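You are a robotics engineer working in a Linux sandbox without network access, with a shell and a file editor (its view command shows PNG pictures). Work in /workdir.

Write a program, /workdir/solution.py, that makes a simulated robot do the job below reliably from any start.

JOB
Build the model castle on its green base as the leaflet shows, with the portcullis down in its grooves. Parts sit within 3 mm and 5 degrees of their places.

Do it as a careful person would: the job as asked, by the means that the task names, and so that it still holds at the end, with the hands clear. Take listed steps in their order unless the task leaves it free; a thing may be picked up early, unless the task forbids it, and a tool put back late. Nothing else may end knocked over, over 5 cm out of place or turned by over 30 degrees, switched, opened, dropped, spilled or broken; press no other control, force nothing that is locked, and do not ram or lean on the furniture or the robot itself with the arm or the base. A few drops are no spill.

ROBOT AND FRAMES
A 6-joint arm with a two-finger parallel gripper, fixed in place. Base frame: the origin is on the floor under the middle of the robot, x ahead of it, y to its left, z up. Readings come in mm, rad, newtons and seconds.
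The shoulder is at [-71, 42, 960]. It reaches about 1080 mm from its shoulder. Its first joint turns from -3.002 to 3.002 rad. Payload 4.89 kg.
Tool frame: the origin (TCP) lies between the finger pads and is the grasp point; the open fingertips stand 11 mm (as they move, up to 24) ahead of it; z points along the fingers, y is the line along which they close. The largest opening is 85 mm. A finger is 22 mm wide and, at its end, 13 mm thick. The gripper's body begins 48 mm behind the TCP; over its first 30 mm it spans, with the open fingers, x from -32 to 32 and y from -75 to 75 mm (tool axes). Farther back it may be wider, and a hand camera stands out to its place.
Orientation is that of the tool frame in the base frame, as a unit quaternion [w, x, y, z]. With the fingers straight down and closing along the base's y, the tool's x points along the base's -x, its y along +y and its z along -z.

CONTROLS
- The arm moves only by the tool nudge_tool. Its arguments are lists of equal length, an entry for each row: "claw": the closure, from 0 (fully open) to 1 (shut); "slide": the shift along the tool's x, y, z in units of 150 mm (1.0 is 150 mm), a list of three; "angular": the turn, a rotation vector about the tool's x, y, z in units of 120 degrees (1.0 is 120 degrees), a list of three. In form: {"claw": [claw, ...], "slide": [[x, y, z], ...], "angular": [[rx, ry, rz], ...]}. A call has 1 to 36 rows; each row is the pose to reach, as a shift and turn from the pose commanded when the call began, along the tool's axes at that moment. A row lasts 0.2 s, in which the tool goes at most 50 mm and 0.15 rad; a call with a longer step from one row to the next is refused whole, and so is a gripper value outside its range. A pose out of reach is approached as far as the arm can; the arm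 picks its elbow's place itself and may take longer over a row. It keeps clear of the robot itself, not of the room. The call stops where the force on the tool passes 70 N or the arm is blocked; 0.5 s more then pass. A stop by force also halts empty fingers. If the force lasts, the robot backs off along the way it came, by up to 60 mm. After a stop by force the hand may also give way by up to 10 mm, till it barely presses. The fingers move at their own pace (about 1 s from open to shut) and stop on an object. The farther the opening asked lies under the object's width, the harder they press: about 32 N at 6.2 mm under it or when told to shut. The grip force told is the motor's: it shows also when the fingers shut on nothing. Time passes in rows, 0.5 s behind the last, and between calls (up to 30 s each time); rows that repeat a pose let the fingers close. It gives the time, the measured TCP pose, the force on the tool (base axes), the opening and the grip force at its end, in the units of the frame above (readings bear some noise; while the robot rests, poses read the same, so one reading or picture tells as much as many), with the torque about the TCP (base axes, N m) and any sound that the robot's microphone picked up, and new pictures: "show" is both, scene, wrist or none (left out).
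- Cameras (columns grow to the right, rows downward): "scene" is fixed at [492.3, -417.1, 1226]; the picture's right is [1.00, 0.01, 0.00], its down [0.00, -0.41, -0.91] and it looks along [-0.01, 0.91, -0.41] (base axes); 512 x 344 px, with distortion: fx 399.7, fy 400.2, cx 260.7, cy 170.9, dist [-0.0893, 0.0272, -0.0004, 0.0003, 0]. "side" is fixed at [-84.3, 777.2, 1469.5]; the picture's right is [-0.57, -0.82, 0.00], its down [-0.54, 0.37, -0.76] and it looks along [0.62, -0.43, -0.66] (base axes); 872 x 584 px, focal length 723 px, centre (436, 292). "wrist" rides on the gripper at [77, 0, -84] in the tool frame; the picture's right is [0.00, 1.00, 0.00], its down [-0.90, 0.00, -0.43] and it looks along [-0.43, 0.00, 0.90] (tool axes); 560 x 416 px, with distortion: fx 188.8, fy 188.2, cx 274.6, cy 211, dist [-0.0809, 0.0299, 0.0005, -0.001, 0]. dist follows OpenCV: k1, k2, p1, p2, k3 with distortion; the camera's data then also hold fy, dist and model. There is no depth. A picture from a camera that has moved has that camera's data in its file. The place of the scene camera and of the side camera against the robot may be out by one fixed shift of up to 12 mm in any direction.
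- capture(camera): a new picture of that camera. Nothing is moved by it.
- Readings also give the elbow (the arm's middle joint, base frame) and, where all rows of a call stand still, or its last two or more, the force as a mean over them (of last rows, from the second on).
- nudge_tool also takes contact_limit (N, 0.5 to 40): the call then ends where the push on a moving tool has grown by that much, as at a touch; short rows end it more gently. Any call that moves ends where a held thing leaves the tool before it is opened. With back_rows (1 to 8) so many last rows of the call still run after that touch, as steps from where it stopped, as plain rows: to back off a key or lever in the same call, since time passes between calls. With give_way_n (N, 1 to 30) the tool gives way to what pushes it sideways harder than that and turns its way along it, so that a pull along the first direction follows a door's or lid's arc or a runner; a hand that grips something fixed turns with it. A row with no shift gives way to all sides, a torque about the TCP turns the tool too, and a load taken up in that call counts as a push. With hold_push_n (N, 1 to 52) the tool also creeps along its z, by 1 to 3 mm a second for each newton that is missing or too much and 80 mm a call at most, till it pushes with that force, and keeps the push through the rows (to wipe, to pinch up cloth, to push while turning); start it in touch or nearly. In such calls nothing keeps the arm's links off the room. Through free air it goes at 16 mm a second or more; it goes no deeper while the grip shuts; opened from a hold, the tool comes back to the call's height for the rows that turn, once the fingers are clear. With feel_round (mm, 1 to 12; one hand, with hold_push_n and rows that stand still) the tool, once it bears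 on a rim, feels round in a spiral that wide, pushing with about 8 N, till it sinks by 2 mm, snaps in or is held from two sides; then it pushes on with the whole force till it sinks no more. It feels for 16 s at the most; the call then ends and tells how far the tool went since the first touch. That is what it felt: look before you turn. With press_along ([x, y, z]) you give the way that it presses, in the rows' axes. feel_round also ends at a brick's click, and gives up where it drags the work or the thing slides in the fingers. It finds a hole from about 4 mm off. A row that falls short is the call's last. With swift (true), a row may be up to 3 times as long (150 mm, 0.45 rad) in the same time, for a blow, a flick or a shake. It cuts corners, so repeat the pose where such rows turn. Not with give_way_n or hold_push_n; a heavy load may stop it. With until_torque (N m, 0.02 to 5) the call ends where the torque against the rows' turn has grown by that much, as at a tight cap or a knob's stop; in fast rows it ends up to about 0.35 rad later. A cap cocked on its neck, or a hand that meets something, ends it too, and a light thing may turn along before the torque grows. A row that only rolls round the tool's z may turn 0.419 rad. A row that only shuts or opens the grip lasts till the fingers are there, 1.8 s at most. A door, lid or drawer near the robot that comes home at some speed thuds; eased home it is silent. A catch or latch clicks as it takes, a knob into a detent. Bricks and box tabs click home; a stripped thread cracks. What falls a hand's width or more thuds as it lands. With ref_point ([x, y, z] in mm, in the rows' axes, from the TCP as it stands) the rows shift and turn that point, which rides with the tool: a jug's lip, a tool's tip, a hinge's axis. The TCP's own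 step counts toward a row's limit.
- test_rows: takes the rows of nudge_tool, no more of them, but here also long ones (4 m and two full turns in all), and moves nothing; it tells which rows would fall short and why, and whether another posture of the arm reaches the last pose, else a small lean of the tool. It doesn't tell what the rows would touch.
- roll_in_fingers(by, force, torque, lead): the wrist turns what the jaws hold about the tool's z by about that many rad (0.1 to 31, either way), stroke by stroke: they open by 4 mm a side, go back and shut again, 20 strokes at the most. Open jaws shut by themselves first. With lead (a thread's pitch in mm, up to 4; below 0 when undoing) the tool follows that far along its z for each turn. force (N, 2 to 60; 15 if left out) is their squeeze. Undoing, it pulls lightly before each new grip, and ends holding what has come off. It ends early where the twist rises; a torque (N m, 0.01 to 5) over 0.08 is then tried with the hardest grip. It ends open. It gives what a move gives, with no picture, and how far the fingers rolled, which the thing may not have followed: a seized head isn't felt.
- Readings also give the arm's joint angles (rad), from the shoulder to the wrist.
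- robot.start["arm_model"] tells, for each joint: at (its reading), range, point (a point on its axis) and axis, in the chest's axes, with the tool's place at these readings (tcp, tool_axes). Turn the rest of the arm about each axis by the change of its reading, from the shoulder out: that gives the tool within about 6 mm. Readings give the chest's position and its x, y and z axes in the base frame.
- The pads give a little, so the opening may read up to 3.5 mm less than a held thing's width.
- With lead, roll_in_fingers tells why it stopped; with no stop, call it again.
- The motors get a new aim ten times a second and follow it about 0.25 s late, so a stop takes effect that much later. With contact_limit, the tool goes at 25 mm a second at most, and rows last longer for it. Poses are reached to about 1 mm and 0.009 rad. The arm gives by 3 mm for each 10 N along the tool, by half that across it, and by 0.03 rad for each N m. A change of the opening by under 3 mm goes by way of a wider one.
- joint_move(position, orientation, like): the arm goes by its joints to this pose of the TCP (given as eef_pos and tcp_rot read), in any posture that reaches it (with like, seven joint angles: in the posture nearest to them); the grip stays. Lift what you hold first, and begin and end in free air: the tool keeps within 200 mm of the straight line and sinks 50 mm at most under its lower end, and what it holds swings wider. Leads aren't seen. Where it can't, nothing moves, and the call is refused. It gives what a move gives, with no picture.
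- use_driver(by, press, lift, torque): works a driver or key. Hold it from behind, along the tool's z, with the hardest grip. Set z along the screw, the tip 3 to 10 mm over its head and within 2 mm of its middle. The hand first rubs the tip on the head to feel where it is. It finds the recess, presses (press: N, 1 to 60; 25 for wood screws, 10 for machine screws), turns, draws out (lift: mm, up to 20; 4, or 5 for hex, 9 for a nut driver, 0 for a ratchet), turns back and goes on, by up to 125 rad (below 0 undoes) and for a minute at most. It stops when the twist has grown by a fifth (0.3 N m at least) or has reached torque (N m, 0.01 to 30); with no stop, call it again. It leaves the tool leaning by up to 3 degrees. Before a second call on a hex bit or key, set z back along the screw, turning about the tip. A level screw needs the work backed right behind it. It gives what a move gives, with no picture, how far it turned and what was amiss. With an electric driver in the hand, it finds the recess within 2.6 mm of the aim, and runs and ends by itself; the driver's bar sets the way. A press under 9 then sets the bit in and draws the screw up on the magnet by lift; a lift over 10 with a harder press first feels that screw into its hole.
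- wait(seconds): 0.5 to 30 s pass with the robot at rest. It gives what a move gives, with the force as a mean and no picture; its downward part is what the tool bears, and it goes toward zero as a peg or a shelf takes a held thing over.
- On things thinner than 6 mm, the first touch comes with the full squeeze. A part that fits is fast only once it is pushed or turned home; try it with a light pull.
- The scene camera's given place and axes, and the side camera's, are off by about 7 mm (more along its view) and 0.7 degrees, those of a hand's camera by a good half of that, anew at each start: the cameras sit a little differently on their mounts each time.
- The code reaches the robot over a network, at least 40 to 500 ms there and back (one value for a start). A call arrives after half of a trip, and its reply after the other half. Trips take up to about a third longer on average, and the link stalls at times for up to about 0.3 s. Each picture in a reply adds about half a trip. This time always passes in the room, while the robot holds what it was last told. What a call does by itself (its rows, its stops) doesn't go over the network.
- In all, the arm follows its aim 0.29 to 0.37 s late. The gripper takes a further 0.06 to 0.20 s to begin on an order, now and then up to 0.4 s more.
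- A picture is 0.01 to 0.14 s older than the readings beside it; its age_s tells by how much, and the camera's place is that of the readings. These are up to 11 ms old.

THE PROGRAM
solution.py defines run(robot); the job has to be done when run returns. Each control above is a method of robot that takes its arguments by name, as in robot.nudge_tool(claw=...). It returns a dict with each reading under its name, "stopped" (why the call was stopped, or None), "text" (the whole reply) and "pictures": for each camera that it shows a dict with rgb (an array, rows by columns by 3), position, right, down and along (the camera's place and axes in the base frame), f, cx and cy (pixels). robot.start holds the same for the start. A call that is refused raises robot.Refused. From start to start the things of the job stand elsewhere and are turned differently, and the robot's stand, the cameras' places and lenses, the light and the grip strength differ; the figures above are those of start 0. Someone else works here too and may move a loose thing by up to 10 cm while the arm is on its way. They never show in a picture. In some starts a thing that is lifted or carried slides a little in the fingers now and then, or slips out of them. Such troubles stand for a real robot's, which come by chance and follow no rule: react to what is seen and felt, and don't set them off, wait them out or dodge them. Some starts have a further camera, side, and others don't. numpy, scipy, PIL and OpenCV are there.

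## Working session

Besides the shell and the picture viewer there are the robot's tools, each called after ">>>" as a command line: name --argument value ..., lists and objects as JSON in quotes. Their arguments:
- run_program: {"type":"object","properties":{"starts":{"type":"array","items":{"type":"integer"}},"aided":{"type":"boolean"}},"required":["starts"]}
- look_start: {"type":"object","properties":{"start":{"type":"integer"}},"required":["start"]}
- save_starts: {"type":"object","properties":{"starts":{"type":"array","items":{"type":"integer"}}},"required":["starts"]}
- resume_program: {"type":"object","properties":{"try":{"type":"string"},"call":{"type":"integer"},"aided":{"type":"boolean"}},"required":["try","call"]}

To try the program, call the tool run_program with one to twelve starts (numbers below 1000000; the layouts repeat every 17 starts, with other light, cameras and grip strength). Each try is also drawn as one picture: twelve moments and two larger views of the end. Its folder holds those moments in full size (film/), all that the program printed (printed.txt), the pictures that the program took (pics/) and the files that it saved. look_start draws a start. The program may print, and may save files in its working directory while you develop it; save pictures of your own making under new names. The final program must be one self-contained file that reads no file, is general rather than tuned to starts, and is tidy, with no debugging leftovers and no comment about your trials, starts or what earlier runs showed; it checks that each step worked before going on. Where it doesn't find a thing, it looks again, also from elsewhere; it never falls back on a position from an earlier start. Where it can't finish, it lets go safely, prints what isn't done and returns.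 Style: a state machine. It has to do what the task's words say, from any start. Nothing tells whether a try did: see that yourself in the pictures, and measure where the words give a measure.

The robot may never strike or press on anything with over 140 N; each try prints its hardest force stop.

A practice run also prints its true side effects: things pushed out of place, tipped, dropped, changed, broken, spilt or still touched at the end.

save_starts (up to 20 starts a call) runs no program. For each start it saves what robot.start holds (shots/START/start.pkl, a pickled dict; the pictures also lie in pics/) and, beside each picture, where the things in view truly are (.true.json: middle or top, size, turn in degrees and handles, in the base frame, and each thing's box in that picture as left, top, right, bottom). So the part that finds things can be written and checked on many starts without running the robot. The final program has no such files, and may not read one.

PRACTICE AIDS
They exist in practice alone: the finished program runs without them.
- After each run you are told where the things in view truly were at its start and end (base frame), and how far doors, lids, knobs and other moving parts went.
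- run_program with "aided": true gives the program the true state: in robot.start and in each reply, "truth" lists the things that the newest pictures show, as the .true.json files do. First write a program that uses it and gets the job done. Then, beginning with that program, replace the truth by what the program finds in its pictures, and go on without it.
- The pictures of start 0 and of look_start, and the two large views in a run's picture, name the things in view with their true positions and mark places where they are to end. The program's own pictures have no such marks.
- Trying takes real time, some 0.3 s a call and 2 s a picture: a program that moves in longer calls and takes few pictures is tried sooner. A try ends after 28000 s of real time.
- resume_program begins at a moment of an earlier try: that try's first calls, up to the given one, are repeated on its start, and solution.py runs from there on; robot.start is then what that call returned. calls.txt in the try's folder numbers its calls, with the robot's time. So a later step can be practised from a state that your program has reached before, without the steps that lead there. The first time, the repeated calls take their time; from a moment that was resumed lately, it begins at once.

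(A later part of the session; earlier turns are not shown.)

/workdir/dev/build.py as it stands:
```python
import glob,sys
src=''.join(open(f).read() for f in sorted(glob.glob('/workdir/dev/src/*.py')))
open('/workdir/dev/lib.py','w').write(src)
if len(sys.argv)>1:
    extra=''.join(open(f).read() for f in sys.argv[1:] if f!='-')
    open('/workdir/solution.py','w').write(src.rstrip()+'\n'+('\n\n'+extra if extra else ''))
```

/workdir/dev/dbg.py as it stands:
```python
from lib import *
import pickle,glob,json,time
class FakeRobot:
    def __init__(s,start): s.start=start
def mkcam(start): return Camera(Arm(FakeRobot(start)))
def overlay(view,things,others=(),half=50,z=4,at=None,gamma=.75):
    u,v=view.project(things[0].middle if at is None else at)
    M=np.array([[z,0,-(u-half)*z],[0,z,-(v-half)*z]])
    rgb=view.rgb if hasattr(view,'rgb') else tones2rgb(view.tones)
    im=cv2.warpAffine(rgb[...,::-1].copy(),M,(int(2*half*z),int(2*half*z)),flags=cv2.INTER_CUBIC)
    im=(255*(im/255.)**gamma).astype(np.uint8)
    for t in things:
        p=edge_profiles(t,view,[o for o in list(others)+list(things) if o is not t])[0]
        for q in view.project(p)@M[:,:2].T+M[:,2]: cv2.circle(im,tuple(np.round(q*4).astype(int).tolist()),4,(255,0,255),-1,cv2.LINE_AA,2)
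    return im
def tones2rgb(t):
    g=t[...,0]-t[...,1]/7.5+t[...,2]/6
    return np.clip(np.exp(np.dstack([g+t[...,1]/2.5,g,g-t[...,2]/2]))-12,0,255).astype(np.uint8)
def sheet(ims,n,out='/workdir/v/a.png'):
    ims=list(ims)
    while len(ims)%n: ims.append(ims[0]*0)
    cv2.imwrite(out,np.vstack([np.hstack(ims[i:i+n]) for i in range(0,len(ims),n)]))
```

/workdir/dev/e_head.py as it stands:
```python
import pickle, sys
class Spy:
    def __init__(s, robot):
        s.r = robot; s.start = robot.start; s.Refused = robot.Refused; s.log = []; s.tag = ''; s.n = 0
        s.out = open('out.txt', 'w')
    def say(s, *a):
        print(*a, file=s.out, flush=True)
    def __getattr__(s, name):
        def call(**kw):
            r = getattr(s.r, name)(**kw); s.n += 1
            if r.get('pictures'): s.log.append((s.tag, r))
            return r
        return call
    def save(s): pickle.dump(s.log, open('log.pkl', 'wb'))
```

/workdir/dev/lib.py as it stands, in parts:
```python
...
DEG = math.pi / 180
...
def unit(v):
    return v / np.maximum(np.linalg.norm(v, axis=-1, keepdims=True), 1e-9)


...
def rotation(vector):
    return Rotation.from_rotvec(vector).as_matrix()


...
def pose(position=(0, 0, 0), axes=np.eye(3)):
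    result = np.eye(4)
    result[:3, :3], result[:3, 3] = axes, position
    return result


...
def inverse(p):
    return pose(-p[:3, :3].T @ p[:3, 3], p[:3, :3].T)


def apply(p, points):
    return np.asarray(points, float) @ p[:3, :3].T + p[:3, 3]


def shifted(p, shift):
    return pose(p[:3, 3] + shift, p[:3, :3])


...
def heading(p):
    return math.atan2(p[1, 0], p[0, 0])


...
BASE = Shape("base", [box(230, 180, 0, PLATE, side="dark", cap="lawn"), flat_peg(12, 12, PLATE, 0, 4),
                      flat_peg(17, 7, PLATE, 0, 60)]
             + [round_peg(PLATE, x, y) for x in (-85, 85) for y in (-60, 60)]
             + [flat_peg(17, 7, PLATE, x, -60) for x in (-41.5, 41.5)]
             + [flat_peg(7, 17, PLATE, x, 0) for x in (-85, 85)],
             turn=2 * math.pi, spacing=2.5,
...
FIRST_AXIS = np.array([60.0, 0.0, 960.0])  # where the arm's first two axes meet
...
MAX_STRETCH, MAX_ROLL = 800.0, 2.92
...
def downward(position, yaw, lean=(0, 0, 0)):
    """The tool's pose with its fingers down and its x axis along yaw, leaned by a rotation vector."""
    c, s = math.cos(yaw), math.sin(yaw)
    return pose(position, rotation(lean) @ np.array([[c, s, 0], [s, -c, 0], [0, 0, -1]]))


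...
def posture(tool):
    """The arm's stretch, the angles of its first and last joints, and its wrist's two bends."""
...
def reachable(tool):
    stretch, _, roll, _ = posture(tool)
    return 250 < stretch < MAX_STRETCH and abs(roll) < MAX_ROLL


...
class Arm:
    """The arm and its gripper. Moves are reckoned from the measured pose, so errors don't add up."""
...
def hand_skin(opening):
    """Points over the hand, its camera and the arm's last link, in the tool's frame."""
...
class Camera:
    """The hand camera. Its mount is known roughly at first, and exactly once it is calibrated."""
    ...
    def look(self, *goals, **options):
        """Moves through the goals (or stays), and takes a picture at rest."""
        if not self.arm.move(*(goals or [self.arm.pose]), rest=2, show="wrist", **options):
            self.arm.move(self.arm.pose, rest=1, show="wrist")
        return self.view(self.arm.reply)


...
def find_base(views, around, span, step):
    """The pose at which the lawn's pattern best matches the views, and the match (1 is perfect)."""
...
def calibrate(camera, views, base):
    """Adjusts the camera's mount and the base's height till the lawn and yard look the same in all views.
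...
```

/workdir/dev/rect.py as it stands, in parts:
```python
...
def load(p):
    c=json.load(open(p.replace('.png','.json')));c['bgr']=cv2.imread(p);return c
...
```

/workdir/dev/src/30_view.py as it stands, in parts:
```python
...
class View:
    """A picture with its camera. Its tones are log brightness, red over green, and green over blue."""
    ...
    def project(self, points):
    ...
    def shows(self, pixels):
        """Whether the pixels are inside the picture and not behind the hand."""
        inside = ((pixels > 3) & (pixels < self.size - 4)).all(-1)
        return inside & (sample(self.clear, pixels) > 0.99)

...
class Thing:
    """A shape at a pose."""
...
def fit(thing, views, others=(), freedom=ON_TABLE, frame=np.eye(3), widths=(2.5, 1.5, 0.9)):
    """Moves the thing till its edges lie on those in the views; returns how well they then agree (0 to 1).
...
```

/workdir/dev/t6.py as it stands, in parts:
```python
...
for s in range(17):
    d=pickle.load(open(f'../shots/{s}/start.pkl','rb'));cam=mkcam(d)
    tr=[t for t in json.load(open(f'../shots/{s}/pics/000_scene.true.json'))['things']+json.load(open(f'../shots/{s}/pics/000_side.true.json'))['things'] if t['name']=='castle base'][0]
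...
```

View /workdir/v/a.png

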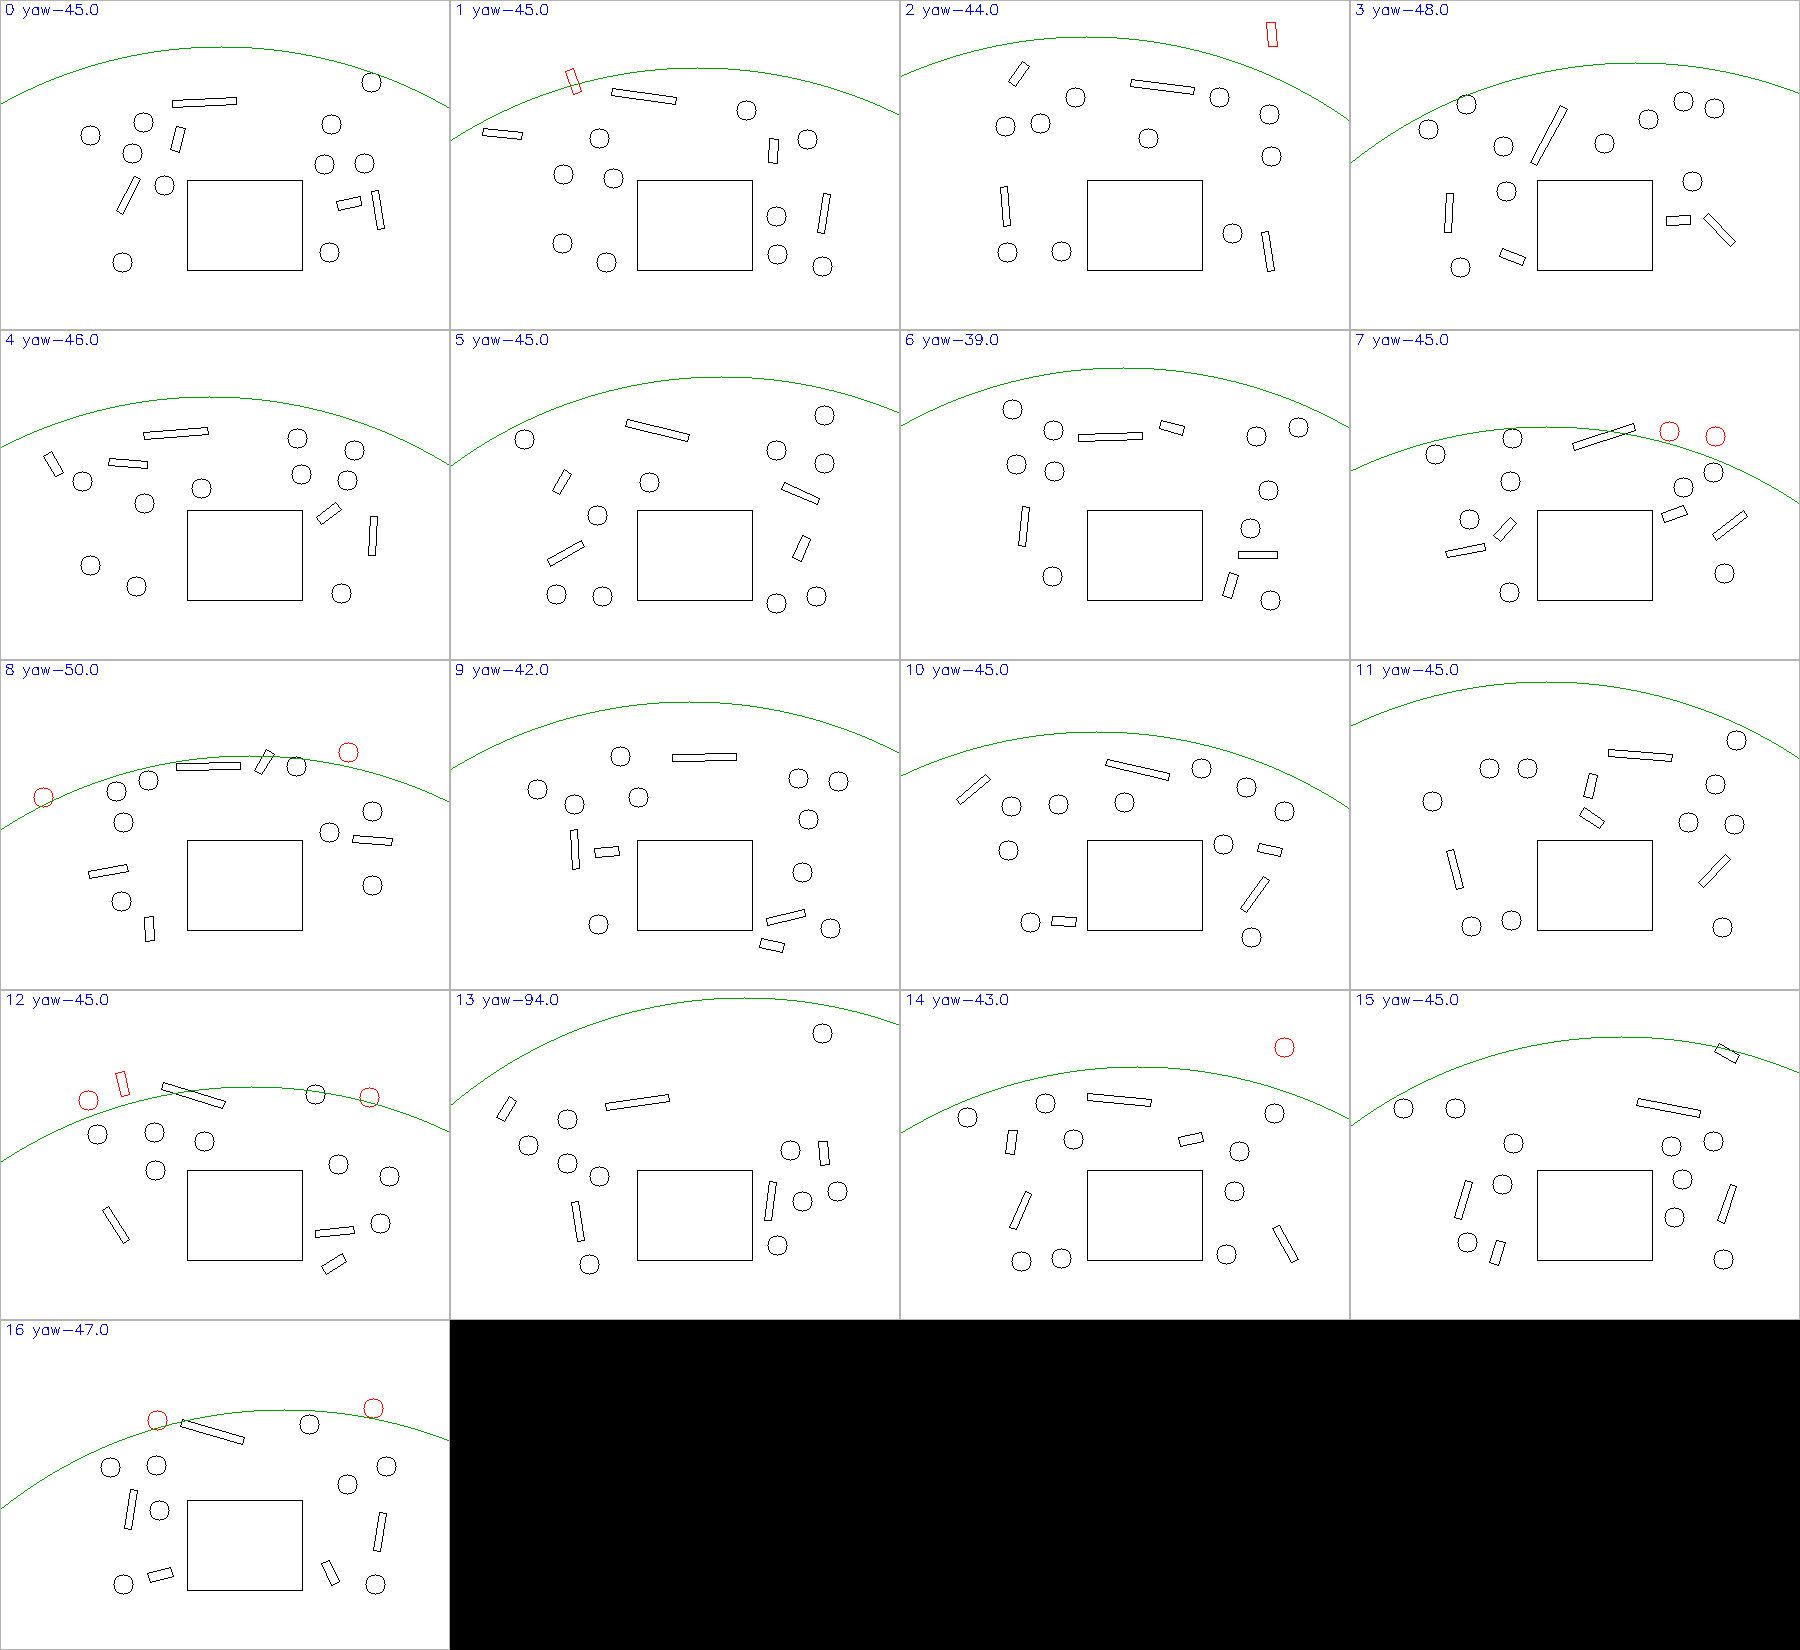

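```bash
cd /workdir/dev; cat > e2.py <<'E'
def within_reach(tool):
    while posture(tool)[0] > MAX_STRETCH - 10:
        tool = shifted(tool, -5 * unit((tool[:3, 3] - FIRST_AXIS) * [1, 1, 0]))
    return tool
def run(robot):
    r=Spy(robot);a=Arm(r);say=r.say;cam=Camera(a);r.log.append(('start',robot.start))
    p,sc=find_base([View(robot.start['pictures']['scene'])],(450,150,740),600,5);say(p[:3,3],heading(p)/DEG,sc)
    def at(tag,u,v,h,dy,pitch=0,roll=0):
        r.tag=tag
        t=downward(apply(p,(u,v,h)),heading(p)+(dy-90)*DEG)@pose(axes=rotation(np.array([roll,pitch,0])*DEG))
        t=within_reach(t)
        if not reachable(t): say('unreach',tag,u,v,dy,posture(t)[:3]);return
        v=cam.look(t)
        if a.stopped: say('STOP')
        return v
    v=at('high',0,0,260,0)
    p,sc=find_base([v],p[:3,3],80,2);say(p[:3,3],heading(p)/DEG,sc)
    V=[at('cal',*c) for c in [(0,-20,110,150,20),(-20,-20,125,120),(-20,20,110,60),(0,0,110,0,0,22),(0,30,125,0),(0,0,110,0,0,-22),(20,20,110,-60),(20,-20,125,-120)]]
    V=[v for v in V if v]
    b=Thing(BASE,p);lk=calibrate(cam,V,b);say(lk,fit(b,V,widths=(3,2.5,1.5,.9)),b.pose[:3,3],heading(b.pose)/DEG);p=b.pose
    for u in range(390,-400,-85): at('sur',u,0,170,-90)
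    for u in range(-500,280,85): at('sur',u,190,170,90)
    r.save()
E
python3 build.py e_head.py e2.py
```

```text
(no output)
```

>>> run_program --starts '[18,19,23,24,25,29,30,31,32]' --aided true

```text
start 18: the program ran to its end; ended at 82 s after 30 calls; force stops 0; side effects: none; picture: runs/009_start18/film.png
truly, at the start (base frame, mm): castle base middle [478.0, 425.0, 752.0], turned -45.0 degrees; tall tower drum middle [364.0, 682.0, 768.0], turned -68.0 degrees; tall tower drum middle [429.0, 605.0, 768.0], turned 176.0 degrees; tall tower drum middle [605.0, 321.0, 768.0], turned 144.0 degrees; tall tower drum middle [553.0, 266.0, 768.0], turned 173.0 degrees; short tower drum middle [466.0, 682.0, 757.0], turned 21.0 degrees; red cone roof middle [299.0, 495.0, 761.0], turned 107.0 degrees; round battlement middle [265.0, 586.0, 749.0], turned -99.0 degrees; short castle wall middle [334.0, 826.0, 761.0], turned 130.0 degrees; gate pier middle [509.0, 799.0, 767.0], turned -115.0 degrees; short tower drum middle [758.0, 385.0, 757.0], turned 38.0 degrees; red cone roof middle [714.0, 513.0, 761.0], turned -44.0 degrees; round battlement middle [599.0, 185.0, 749.0], turned -54.0 degrees; short castle wall middle [677.0, 257.0, 761.0], turned 36.0 degrees; gate pier middle [693.0, 418.0, 767.0], turned 43.0 degrees; long castle wall middle [587.0, 678.0, 761.0], turned -53.0 degrees
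truly, at the end (base frame, mm): castle base middle [478.0, 425.0, 752.0], turned -45.0 degrees; tall tower drum middle [364.0, 682.0, 768.0], turned -68.0 degrees; tall tower drum middle [429.0, 605.0, 768.0], turned 176.0 degrees; tall tower drum middle [605.0, 321.0, 768.0], turned 144.0 degrees; tall tower drum middle [553.0, 266.0, 768.0], turned 173.0 degrees; short tower drum middle [466.0, 682.0, 757.0], turned 21.0 degrees; red cone roof middle [299.0, 495.0, 761.0], turned 107.0 degrees; round battlement middle [265.0, 586.0, 749.0], turned -99.0 degrees; short castle wall middle [334.0, 826.0, 761.0], turned 130.0 degrees; gate pier middle [509.0, 799.0, 767.0], turned -115.0 degrees; short tower drum middle [758.0, 385.0, 757.0], turned 38.0 degrees; red cone roof middle [714.0, 513.0, 761.0], turned -44.0 degrees; round battlement middle [599.0, 185.0, 749.0], turned -54.0 degrees; short castle wall middle [677.0, 257.0, 761.0], turned 36.0 degrees; gate pier middle [693.0, 418.0, 767.0], turned 43.0 degrees; long castle wall middle [587.0, 678.0, 761.0], turned -53.0 degrees

start 19: the program ran to its end; ended at 65 s after 29 calls; force stops 0; side effects: none; picture: runs/009_start19/film.png
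truly, at the start (base frame, mm): castle base middle [514.0, 302.0, 752.0], turned -44.0 degrees; tall tower drum middle [451.0, 638.0, 768.0], turned 44.0 degrees; tall tower drum middle [591.0, 582.0, 768.0], turned -123.0 degrees; tall tower drum middle [799.0, 382.0, 768.0], turned -91.0 degrees; tall tower drum middle [847.0, 288.0, 768.0], turned 31.0 degrees; short tower drum middle [357.0, 380.0, 757.0], turned -142.0 degrees; red cone roof middle [505.0, 593.0, 761.0], turned 141.0 degrees; round battlement middle [278.0, 453.0, 749.0], turned -167.0 degrees; short castle wall middle [339.0, 522.0, 761.0], turned -129.0 degrees; gate pier middle [543.0, 694.0, 767.0], turned -170.0 degrees; short tower drum middle [639.0, 421.0, 757.0], turned 70.0 degrees; red cone roof middle [792.0, 225.0, 761.0], turned -121.0 degrees; round battlement middle [629.0, 168.0, 749.0], turned 84.0 degrees; short castle wall middle [654.0, 93.0, 761.0], turned 56.0 degrees; gate pier middle [961.0, 400.0, 767.0], turned 50.0 degrees; long castle wall middle [731.0, 476.0, 761.0], turned 129.0 degrees
truly, at the end (base frame, mm): castle base middle [514.0, 302.0, 752.0], turned -44.0 degrees; tall tower drum middle [451.0, 638.0, 768.0], turned 44.0 degrees; tall tower drum middle [591.0, 582.0, 768.0], turned -123.0 degrees; tall tower drum middle [799.0, 382.0, 768.0], turned -91.0 degrees; tall tower drum middle [847.0, 288.0, 768.0], turned 31.0 degrees; short tower drum middle [357.0, 380.0, 757.0], turned -142.0 degrees; red cone roof middle [505.0, 593.0, 761.0], turned 141.0 degrees; round battlement middle [278.0, 453.0, 749.0], turned -167.0 degrees; short castle wall middle [339.0, 522.0, 761.0], turned -129.0 degrees; gate pier middle [543.0, 694.0, 767.0],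 turned -170.0 degrees; short tower drum middle [639.0, 421.0, 757.0], turned 70.0 degrees; red cone roof middle [792.0, 225.0, 761.0], turned -121.0 degrees; round battlement middle [629.0, 168.0, 749.0], turned 84.0 degrees; short castle wall middle [654.0, 93.0, 761.0], turned 56.0 degrees; gate pier middle [961.0, 400.0, 767.0], turned 50.0 degrees; long castle wall middle [731.0, 476.0, 761.0], turned 129.0 degrees

start 23: the program ran to its end; ended at 70 s after 29 calls; force stops 0; side effects: none; picture: runs/009_start23/film.png
truly, at the start (base frame, mm): castle base middle [430.0, 388.0, 752.0], turned -39.0 degrees; tall tower drum middle [444.0, 696.0, 768.0], turned -91.0 degrees; tall tower drum middle [345.0, 691.0, 768.0], turned -137.0 degrees; tall tower drum middle [829.0, 394.0, 768.0], turned -49.0 degrees; tall tower drum middle [752.0, 431.0, 768.0], turned 142.0 degrees; short tower drum middle [408.0, 781.0, 757.0], turned -145.0 degrees; red cone roof middle [394.0, 632.0, 761.0], turned -43.0 degrees; round battlement middle [259.0, 470.0, 749.0], turned 174.0 degrees; short castle wall middle [278.0, 585.0, 761.0], turned -136.0 degrees; gate pier middle [632.0, 552.0, 767.0], turned 125.0 degrees; short tower drum middle [627.0, 296.0, 757.0], turned 130.0 degrees; red cone roof middle [704.0, 333.0, 761.0], turned -176.0 degrees; round battlement middle [568.0, 159.0, 749.0], turned 169.0 degrees; short castle wall middle [605.0, 246.0, 761.0], turned 142.0 degrees; gate pier middle [525.0, 233.0, 767.0], turned 34.0 degrees; long castle wall middle [525.0, 615.0, 761.0], turned -37.0 degrees
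truly, at the end (base frame, mm): castle base middle [430.0, 388.0, 752.0], turned -39.0 degrees; tall tower drum middle [444.0, 696.0, 768.0], turned -91.0 degrees; tall tower drum middle [345.0, 691.0, 768.0], turned -137.0 degrees; tall tower drum middle [829.0, 394.0, 768.0], turned -49.0 degrees; tall tower drum middle [752.0, 431.0, 768.0], turned 142.0 degrees; short tower drum middle [408.0, 781.0, 757.0], turned -145.0 degrees; red cone roof middle [394.0, 632.0, 761.0], turned -43.0 degrees; round battlement middle [259.0, 470.0, 749.0], turned 174.0 degrees; short castle wall middle [278.0, 585.0, 761.0], turned -136.0 degrees; gate pier middle [632.0, 552.0, 767.0], turned 125.0 degrees; short tower drum middle [627.0, 296.0, 757.0], turned 130.0 degrees; red cone roof middle [704.0, 333.0, 761.0], turned -176.0 degrees; round battlement middle [568.0, 159.0, 749.0], turned 169.0 degrees; short castle wall middle [605.0, 246.0, 761.0], turned 142.0 degrees; gate pier middle [525.0, 233.0, 767.0], turned 34.0 degrees; long castle wall middle [525.0, 615.0, 761.0], turned -37.0 degrees

start 24: the program ran to its end; ended at 66 s after 29 calls; force stops 0; side effects: none; picture: runs/009_start24/film.png
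truly, at the start (base frame, mm): castle base middle [590.0, 393.0, 752.0], turned -45.0 degrees; tall tower drum middle [639.0, 674.0, 768.0], turned 35.0 degrees; tall tower drum middle [462.0, 621.0, 768.0], turned -171.0 degrees; tall tower drum middle [870.0, 461.0, 768.0], turned -171.0 degrees; tall tower drum middle [929.0, 390.0, 768.0], turned -5.0 degrees; short tower drum middle [507.0, 760.0, 757.0], turned 102.0 degrees; red cone roof middle [575.0, 617.0, 761.0], turned -173.0 degrees; round battlement middle [416.0, 461.0, 749.0], turned -36.0 degrees; short castle wall middle [413.0, 582.0, 761.0], turned 146.0 degrees; gate pier middle [499.0, 556.0, 767.0], turned -178.0 degrees; short tower drum middle [874.0, 342.0, 757.0], turned -39.0 degrees; red cone roof middle [810.0, 364.0, 761.0], turned -45.0 degrees; round battlement middle [747.0, 183.0, 749.0], turned -25.0 degrees; short castle wall middle [823.0, 244.0, 761.0], turned -7.0 degrees; gate pier middle [760.0, 339.0, 767.0], turned -25.0 degrees; long castle wall middle [770.0, 547.0, 761.0], turned 153.0 degrees
truly, at the end (base frame, mm): castle base middle [590.0, 393.0, 752.0], turned -45.0 degrees; tall tower drum middle [639.0, 674.0, 768.0], turned 35.0 degrees; tall tower drum middle [462.0, 621.0, 768.0], turned -171.0 degrees; tall tower drum middle [870.0, 461.0, 768.0], turned -171.0 degrees; tall tower drum middle [929.0, 390.0, 768.0], turned -5.0 degrees; short tower drum middle [507.0, 760.0, 757.0], turned 102.0 degrees; red cone roof middle [575.0, 617.0, 761.0], turned -173.0 degrees; round battlement middle [416.0, 461.0, 749.0], turned -36.0 degrees; short castle wall middle [413.0, 582.0, 761.0], turned 146.0 degrees; gate pier middle [499.0, 556.0, 767.0],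 turned -178.0 degrees; short tower drum middle [874.0, 342.0, 757.0], turned -39.0 degrees; red cone roof middle [810.0, 364.0, 761.0], turned -45.0 degrees; round battlement middle [747.0, 183.0, 749.0], turned -25.0 degrees; short castle wall middle [823.0, 244.0, 761.0], turned -7.0 degrees; gate pier middle [760.0, 339.0, 767.0], turned -25.0 degrees; long castle wall middle [770.0, 547.0, 761.0], turned 153.0 degrees

start 25: the program ran to its end; ended at 67 s after 30 calls; force stops 0; side effects: none; picture: runs/009_start25/film.png
truly, at the start (base frame, mm): castle base middle [554.0, 425.0, 752.0], turned -50.0 degrees; tall tower drum middle [494.0, 691.0, 768.0], turned 132.0 degrees; tall tower drum middle [532.0, 743.0, 768.0], turned -161.0 degrees; tall tower drum middle [802.0, 498.0, 768.0], turned 129.0 degrees; tall tower drum middle [890.0, 437.0, 768.0], turned 58.0 degrees; short tower drum middle [429.0, 847.0, 757.0], turned 128.0 degrees; red cone roof middle [590.0, 706.0, 761.0], turned -144.0 degrees; round battlement middle [370.0, 592.0, 749.0], turned 34.0 degrees; short castle wall middle [399.0, 652.0, 761.0], turned -39.0 degrees; gate pier middle [364.0, 514.0, 767.0], turned 43.0 degrees; short tower drum middle [831.0, 325.0, 757.0], turned -127.0 degrees; red cone roof middle [744.0, 362.0, 761.0], turned -138.0 degrees; round battlement middle [718.0, 229.0, 749.0], turned -16.0 degrees; short castle wall middle [786.0, 287.0, 761.0], turned 125.0 degrees; gate pier middle [767.0, 553.0, 767.0], turned -172.0 degrees; long castle wall middle [689.0, 634.0, 761.0], turned -49.0 degrees
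truly, at the end (base frame, mm): castle base middle [554.0, 425.0, 752.0], turned -50.0 degrees; tall tower drum middle [494.0, 691.0, 768.0], turned 132.0 degrees; tall tower drum middle [532.0, 743.0, 768.0], turned -161.0 degrees; tall tower drum middle [802.0, 498.0, 768.0], turned 129.0 degrees; tall tower drum middle [890.0, 437.0, 768.0], turned 58.0 degrees; short tower drum middle [429.0, 847.0, 757.0], turned 128.0 degrees; red cone roof middle [590.0, 706.0, 761.0], turned -144.0 degrees; round battlement middle [370.0, 592.0, 749.0], turned 34.0 degrees; short castle wall middle [399.0, 652.0, 761.0], turned -39.0 degrees; gate pier middle [364.0, 514.0, 767.0], turned 43.0 degrees; short tower drum middle [831.0, 325.0, 757.0], turned -127.0 degrees; red cone roof middle [744.0, 362.0, 761.0], turned -138.0 degrees; round battlement middle [718.0, 229.0, 749.0], turned -16.0 degrees; short castle wall middle [786.0, 287.0, 761.0], turned 125.0 degrees; gate pier middle [767.0, 553.0, 767.0], turned -172.0 degrees; long castle wall middle [689.0, 634.0, 761.0], turned -49.0 degrees

start 29: the program ran to its end; ended at 82 s after 30 calls; force stops 0; side effects: none; picture: runs/009_start29/film.png
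truly, at the start (base frame, mm): castle base middle [512.0, 471.0, 752.0], turned -45.0 degrees; tall tower drum middle [453.0, 854.0, 768.0], turned 142.0 degrees; tall tower drum middle [417.0, 793.0, 768.0], turned 118.0 degrees; tall tower drum middle [715.0, 410.0, 768.0], turned -50.0 degrees; tall tower drum middle [853.0, 461.0, 768.0], turned 5.0 degrees; short tower drum middle [500.0, 715.0, 757.0], turned -173.0 degrees; red cone roof middle [558.0, 632.0, 761.0], turned 88.0 degrees; round battlement middle [448.0, 661.0, 749.0], turned 47.0 degrees; short castle wall middle [315.0, 639.0, 761.0], turned 77.0 degrees; gate pier middle [524.0, 829.0, 767.0], turned -121.0 degrees; short tower drum middle [770.0, 321.0, 757.0], turned -58.0 degrees; red cone roof middle [782.0, 542.0, 761.0], turned 134.0 degrees; round battlement middle [692.0, 267.0, 749.0], turned 114.0 degrees; short castle wall middle [615.0, 320.0, 761.0], turned -38.0 degrees; gate pier middle [569.0, 275.0, 767.0], turned -12.0 degrees; long castle wall middle [608.0, 713.0, 761.0], turned 118.0 degrees
truly, at the end (base frame, mm): castle base middle [512.0, 471.0, 752.0], turned -45.0 degrees; tall tower drum middle [453.0, 854.0, 768.0], turned 142.0 degrees; tall tower drum middle [417.0, 793.0, 768.0], turned 118.0 degrees; tall tower drum middle [715.0, 410.0, 768.0], turned -50.0 degrees; tall tower drum middle [853.0, 461.0, 768.0], turned 5.0 degrees; short tower drum middle [500.0, 715.0, 757.0], turned -173.0 degrees; red cone roof middle [558.0, 632.0, 761.0], turned 88.0 degrees; round battlement middle [448.0, 661.0, 749.0], turned 47.0 degrees; short castle wall middle [315.0, 639.0, 761.0], turned 77.0 degrees; gate pier middle [524.0, 829.0, 767.0], turned -121.0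 degrees; short tower drum middle [770.0, 321.0, 757.0], turned -58.0 degrees; red cone roof middle [782.0, 542.0, 761.0], turned 134.0 degrees; round battlement middle [692.0, 267.0, 749.0], turned 114.0 degrees; short castle wall middle [615.0, 320.0, 761.0], turned -38.0 degrees; gate pier middle [569.0, 275.0, 767.0], turned -12.0 degrees; long castle wall middle [608.0, 713.0, 761.0], turned 118.0 degrees

start 30: the program crashed; ended at 0 s after 0 calls; force stops 0; side effects: none; picture: runs/009_start30/film.png
truly, at the start (base frame, mm): castle base middle [540.0, 66.0, 752.0], turned -94.0 degrees; tall tower drum middle [701.0, 388.0, 768.0], turned 166.0 degrees; tall tower drum middle [748.0, 308.0, 768.0], turned -115.0 degrees; tall tower drum middle [884.0, -214.0, 768.0], turned 14.0 degrees; tall tower drum middle [656.0, -134.0, 768.0], turned -117.0 degrees; short tower drum middle [661.0, 314.0, 757.0], turned 10.0 degrees; red cone roof middle [630.0, 251.0, 761.0], turned -92.0 degrees; round battlement middle [456.0, 284.0, 749.0], turned 60.0 degrees; short castle wall middle [543.0, 301.0, 761.0], turned -175.0 degrees; gate pier middle [777.0, 427.0, 767.0], turned 144.0 degrees; short tower drum middle [568.0, -221.0, 757.0], turned 35.0 degrees; red cone roof middle [552.0, -150.0, 761.0], turned 145.0 degrees; round battlement middle [467.0, -94.0, 749.0], turned -1.0 degrees; short castle wall middle [557.0, -87.0, 761.0], turned -12.0 degrees; gate pier middle [645.0, -200.0, 767.0], turned -179.0 degrees; long castle wall middle [773.0, 165.0, 761.0], turned -86.0 degrees
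truly, at the end (base frame, mm): castle base middle [540.0, 66.0, 752.0], turned -94.0 degrees; tall tower drum middle [701.0, 388.0, 768.0], turned 166.0 degrees; tall tower drum middle [748.0, 308.0, 768.0], turned -115.0 degrees; tall tower drum middle [884.0, -214.0, 768.0], turned 14.0 degrees; tall tower drum middle [656.0, -134.0, 768.0], turned -117.0 degrees; short tower drum middle [661.0, 314.0, 757.0], turned 10.0 degrees; red cone roof middle [630.0, 251.0, 761.0], turned -92.0 degrees; round battlement middle [456.0, 284.0, 749.0], turned 60.0 degrees; short castle wall middle [543.0, 301.0, 761.0], turned -175.0 degrees; gate pier middle [777.0, 427.0, 767.0], turned 144.0 degrees; short tower drum middle [568.0, -221.0, 757.0], turned 35.0 degrees; red cone roof middle [552.0, -150.0, 761.0], turned 145.0 degrees; round battlement middle [467.0, -94.0, 749.0], turned -1.0 degrees; short castle wall middle [557.0, -87.0, 761.0], turned -12.0 degrees; gate pier middle [645.0, -200.0, 767.0], turned -179.0 degrees; long castle wall middle [773.0, 165.0, 761.0], turned -86.0 degrees
Traceback (most recent call last):
  File "solution.py", line 709, in run
    p,sc=find_base([v],p[:3,3],80,2);say(p[:3,3],heading(p)/DEG,sc)
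         ~~~~~~~~~^^^^^^^^^^^^^^^^^^
  File "solution.py", line 621, in find_base
    maps = [chart.flatten(view, PLATE) for view in views]
            ~~~~~~~~~~~~~^^^^^^^^^^^^^
  File "solution.py", line 435, in flatten
    plane = inverse(view.pose) @ self.origin @ upright(0, 0, height)
                    ^^^^^^^^^
AttributeError: 'NoneType' object has no attribute 'pose'

start 31: the program ran to its end; ended at 68 s after 30 calls; force stops 0; side effects: none; picture: runs/009_start31/film.png
truly, at the start (base frame, mm): castle base middle [489.0, 437.0, 752.0], turned -43.0 degrees; tall tower drum middle [496.0, 737.0, 768.0], turned -161.0 degrees; tall tower drum middle [308.0, 488.0, 768.0], turned -3.0 degrees; tall tower drum middle [922.0, 492.0, 768.0], turned -82.0 degrees; tall tower drum middle [817.0, 408.0, 768.0], turned -156.0 degrees; short tower drum middle [487.0, 645.0, 757.0], turned 100.0 degrees; red cone roof middle [363.0, 821.0, 761.0], turned -24.0 degrees; round battlement middle [243.0, 537.0, 749.0], turned 167.0 degrees; short castle wall middle [313.0, 613.0, 761.0], turned 24.0 degrees; gate pier middle [393.0, 725.0, 767.0], turned -139.0 degrees; short tower drum middle [652.0, 350.0, 757.0], turned 24.0 degrees; red cone roof middle [714.0, 401.0, 761.0], turned -105.0 degrees; round battlement middle [554.0, 269.0, 749.0], turned -95.0 degrees; short castle wall middle [655.0, 203.0, 761.0], turned 76.0 degrees; gate pier middle [660.0, 485.0, 767.0], turned -31.0 degrees; long castle wall middle [608.0, 640.0, 761.0], turned -48.0 degrees
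truly, at the end (base frame, mm): castle base middle [489.0, 437.0, 752.0], turned -43.0 degrees; tall tower drum middle [496.0, 737.0, 768.0], turned -161.0 degrees; tall tower drum middle [308.0, 488.0, 768.0], turned -3.0 degrees; tall tower drum middle [922.0, 492.0, 768.0], turned -82.0 degrees; tall tower drum middle [817.0, 408.0, 768.0], turned -156.0 degrees; short tower drum middle [487.0, 645.0, 757.0], turned 100.0 degrees; red cone roof middle [363.0, 821.0, 761.0], turned -24.0 degrees; round battlement middle [243.0, 537.0, 749.0], turned 167.0 degrees; short castle wall middle [313.0, 613.0, 761.0], turned 24.0 degrees; gate pier middle [393.0, 725.0, 767.0], turned -139.0 degrees; short tower drum middle [652.0, 350.0, 757.0], turned 24.0 degrees; red cone roof middle [714.0, 401.0, 761.0], turned -105.0 degrees; round battlement middle [554.0, 269.0, 749.0], turned -95.0 degrees; short castle wall middle [655.0, 203.0, 761.0], turned 76.0 degrees; gate pier middle [660.0, 485.0, 767.0], turned -31.0 degrees; long castle wall middle [608.0, 640.0, 761.0], turned -48.0 degrees

start 32: the program ran to its end; ended at 71 s after 30 calls; force stops 0; side effects: none; picture: runs/009_start32/film.png
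truly, at the start (base frame, mm): castle base middle [414.0, 428.0, 752.0], turned -45.0 degrees; tall tower drum middle [367.0, 775.0, 768.0], turned 125.0 degrees; tall tower drum middle [326.0, 602.0, 768.0], turned -48.0 degrees; tall tower drum middle [523.0, 313.0, 768.0], turned -148.0 degrees; tall tower drum middle [685.0, 366.0, 768.0], turned 163.0 degrees; short tower drum middle [294.0, 849.0, 757.0], turned -40.0 degrees; red cone roof middle [399.0, 644.0, 761.0], turned 149.0 degrees; round battlement middle [194.0, 569.0, 749.0], turned -138.0 degrees; short castle wall middle [249.0, 635.0, 761.0], turned 29.0 degrees; gate pier middle [223.0, 512.0, 767.0], turned 28.0 degrees; short tower drum middle [620.0, 417.0, 757.0], turned -88.0 degrees; red cone roof middle [588.0, 355.0, 761.0], turned -138.0 degrees; round battlement middle [533.0, 183.0, 749.0], turned 21.0 degrees; short castle wall middle [617.0, 257.0, 761.0], turned 26.0 degrees; gate pier middle [829.0, 469.0, 767.0], turned 105.0 degrees; long castle wall middle [670.0, 475.0, 761.0], turned -56.0 degrees
truly, at the end (base frame, mm): castle base middle [414.0, 428.0, 752.0], turned -45.0 degrees; tall tower drum middle [367.0, 775.0, 768.0], turned 125.0 degrees; tall tower drum middle [326.0, 602.0, 768.0], turned -48.0 degrees; tall tower drum middle [523.0, 313.0, 768.0], turned -148.0 degrees; tall tower drum middle [685.0, 366.0, 768.0], turned 163.0 degrees; short tower drum middle [294.0, 849.0, 757.0], turned -40.0 degrees; red cone roof middle [399.0, 644.0, 761.0], turned 149.0 degrees; round battlement middle [194.0, 569.0, 749.0], turned -138.0 degrees; short castle wall middle [249.0, 635.0, 761.0], turned 29.0 degrees; gate pier middle [223.0, 512.0, 767.0], turned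 28.0 degrees; short tower drum middle [620.0, 417.0, 757.0], turned -88.0 degrees; red cone roof middle [588.0, 355.0, 761.0], turned -138.0 degrees; round battlement middle [533.0, 183.0, 749.0], turned 21.0 degrees; short castle wall middle [617.0, 257.0, 761.0], turned 26.0 degrees; gate pier middle [829.0, 469.0, 767.0], turned 105.0 degrees; long castle wall middle [670.0, 475.0, 761.0], turned -56.0 degrees
```

```bash
cd /workdir; for s in 18 19 23 24 25 29 30 31 32; do echo == $s; cat runs/009_start$s/out.txt | cut -c1-140; done; cat runs/009_start30/pics/000_scene.json | head -c 600; du -sh runs; df -h . | tail -1
```

```text
== 18
[480. 435. 740.] -45.00000000000001 0.8548431726519687
[470. 423. 740.] -45.00000000000001 0.9390721140095312
0.9226424098014832 0.8648717260355893 [477.94357002 424.83196697 740.13194378] -45.16499369594041
== 19
[520. 300. 740.] -45.00000000000001 0.8341683052156812
[516. 296. 740.] -45.00000000000001 0.8998593928853756
unreach cal 0 -20 150 (341.79039021246206, 0.3201650850238931, -3.0867395566316516)
0.9228957295417786 0.81840067405258 [513.7197367  302.50701132 740.2152664 ] -44.04387348814865
== 23
[440. 380. 740.] -37.5 0.8181668665647092
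[430. 384. 740.] -39.0 0.9297490023899637
unreach cal 0 -20 150 (335.36922205049376, 0.5718110092935798, -2.9483661233201626)
0.9435108304023743 0.8728108497574971 [430.32099036 388.02849952 739.90117783] -39.6390585892465
== 24
[530. 410. 740.] -45.00000000000001 0.7233859437433725
[596. 392. 740.] -45.00000000000001 0.9405308594001337
unreach cal 0 -20 150 (465.3134187875603, 0.44173844854631283, -2.972292671500049)
0.9324665665626526 0.8741031837980138 [590.45425761 392.696101   739.52403653] -44.93352651316905
== 25
[555. 430. 740.] -52.5 0.8182256508502701
[555. 418. 740.] -51.0 0.9186850610159653
0.9238249063491821 0.8630713615709126 [554.03954327 424.60490844 739.72790558] -50.23451855596024
== 29
[515. 465. 740.] -45.00000000000001 0.8807034674458449
[509. 469. 740.] -45.00000000000001 0.934007007266432
0.9455938935279846 0.8715643846176776 [511.58780876 471.58026207 739.72849913] -44.997224225604064
== 30
[535.  85. 740.] 89.99999999999999 0.8131859948297098
unreach high 0 0 0 (460.27321675507267, -0.10281012784364904, 3.0387825257461443)
== 31
[485. 435. 740.] -45.00000000000001 0.8413938963323494
[487. 437. 740.] -42.0 0.9159070238821643
0.9511957168579102 0.8565961789573897 [489.47282445 437.2420305  740.41487549] -43.31164169477125
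== 32
[425. 430. 740.] -45.00000000000001 0.8360709370172
[419. 430. 740.] -45.00000000000001 0.9375191862534061
0.9285790920257568 0.8612669631870881 [413.57031839 428.00814642 740.28609983] -45.09396545714029
{"position": [286.0, 889.6, 1251.6], "right": [-0.9358, -0.3527, 0.0], "down": [-0.1445, 0.3833, -0.9123], "along": [0.3217, -0.8536, -0.4096], "f": 425.9, "cx": 260.7, "cy": 170.9, "fy": 426.4, "dist": [-0.0893, 0.0272, -0.0004, 0.0003, 0], "model": "radial", "age_s": 0.035}559M	runs
/dev/vda        252G  2.0G   80G   3% /
```

View /workdir/runs/009_start30/pics/000_scene.png

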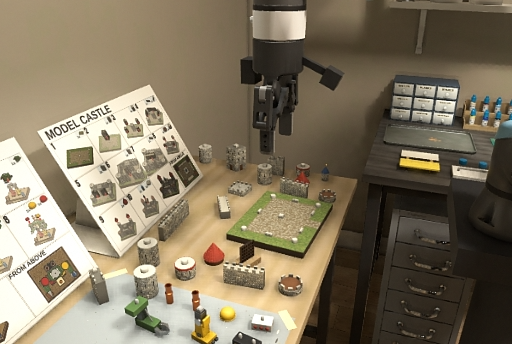

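```bash
cd /workdir/dev; cat > t7.py <<'E'
from dbg import *
ims=[]
c=[]
for s in range(17):
    d=pickle.load(open(f'../shots/{s}/start.pkl','rb'));a=Arm(FakeRobot(d))
    for k in ('scene','side'):
        v=View(d['pictures'][k]);v.rgb=d['pictures'][k]['rgb'];m=apply(a.pose,(0,0,-90));px=v.project(m)
        if v.shows(px+np.array([[0,-40],[0,40]])).all(): c.append((np.linalg.norm(v.eye-m)/v.focal[0],s,k,v,a,m))
c.sort(key=lambda x:x[0])
for r,s,k,v,a,m in c[:8]:
    half=150/r;z=220/half;u,w=v.project(m);M=np.array([[z,0,-(u-half)*z],[0,z,-(w-half)*z]])
    im=cv2.warpAffine(v.rgb[...,::-1].copy(),M,(440,440),flags=cv2.INTER_CUBIC);im=(255*(im/255.)**.6).astype(np.uint8);im2=im.copy()
    for q in v.project(apply(a.pose,hand_skin(85)))@M[:,:2].T+M[:,2]: cv2.circle(im2,tuple(q.astype(int).tolist()),1,(255,0,255),-1)
    cv2.putText(im,f'{s} {k} {apply(inverse(a.pose),v.eye).round()}',(4,16),0,.5,(0,255,255));ims+=[im,im2]
sheet(ims,4)
E
python3 t7.py
```

```text
(no output)
```

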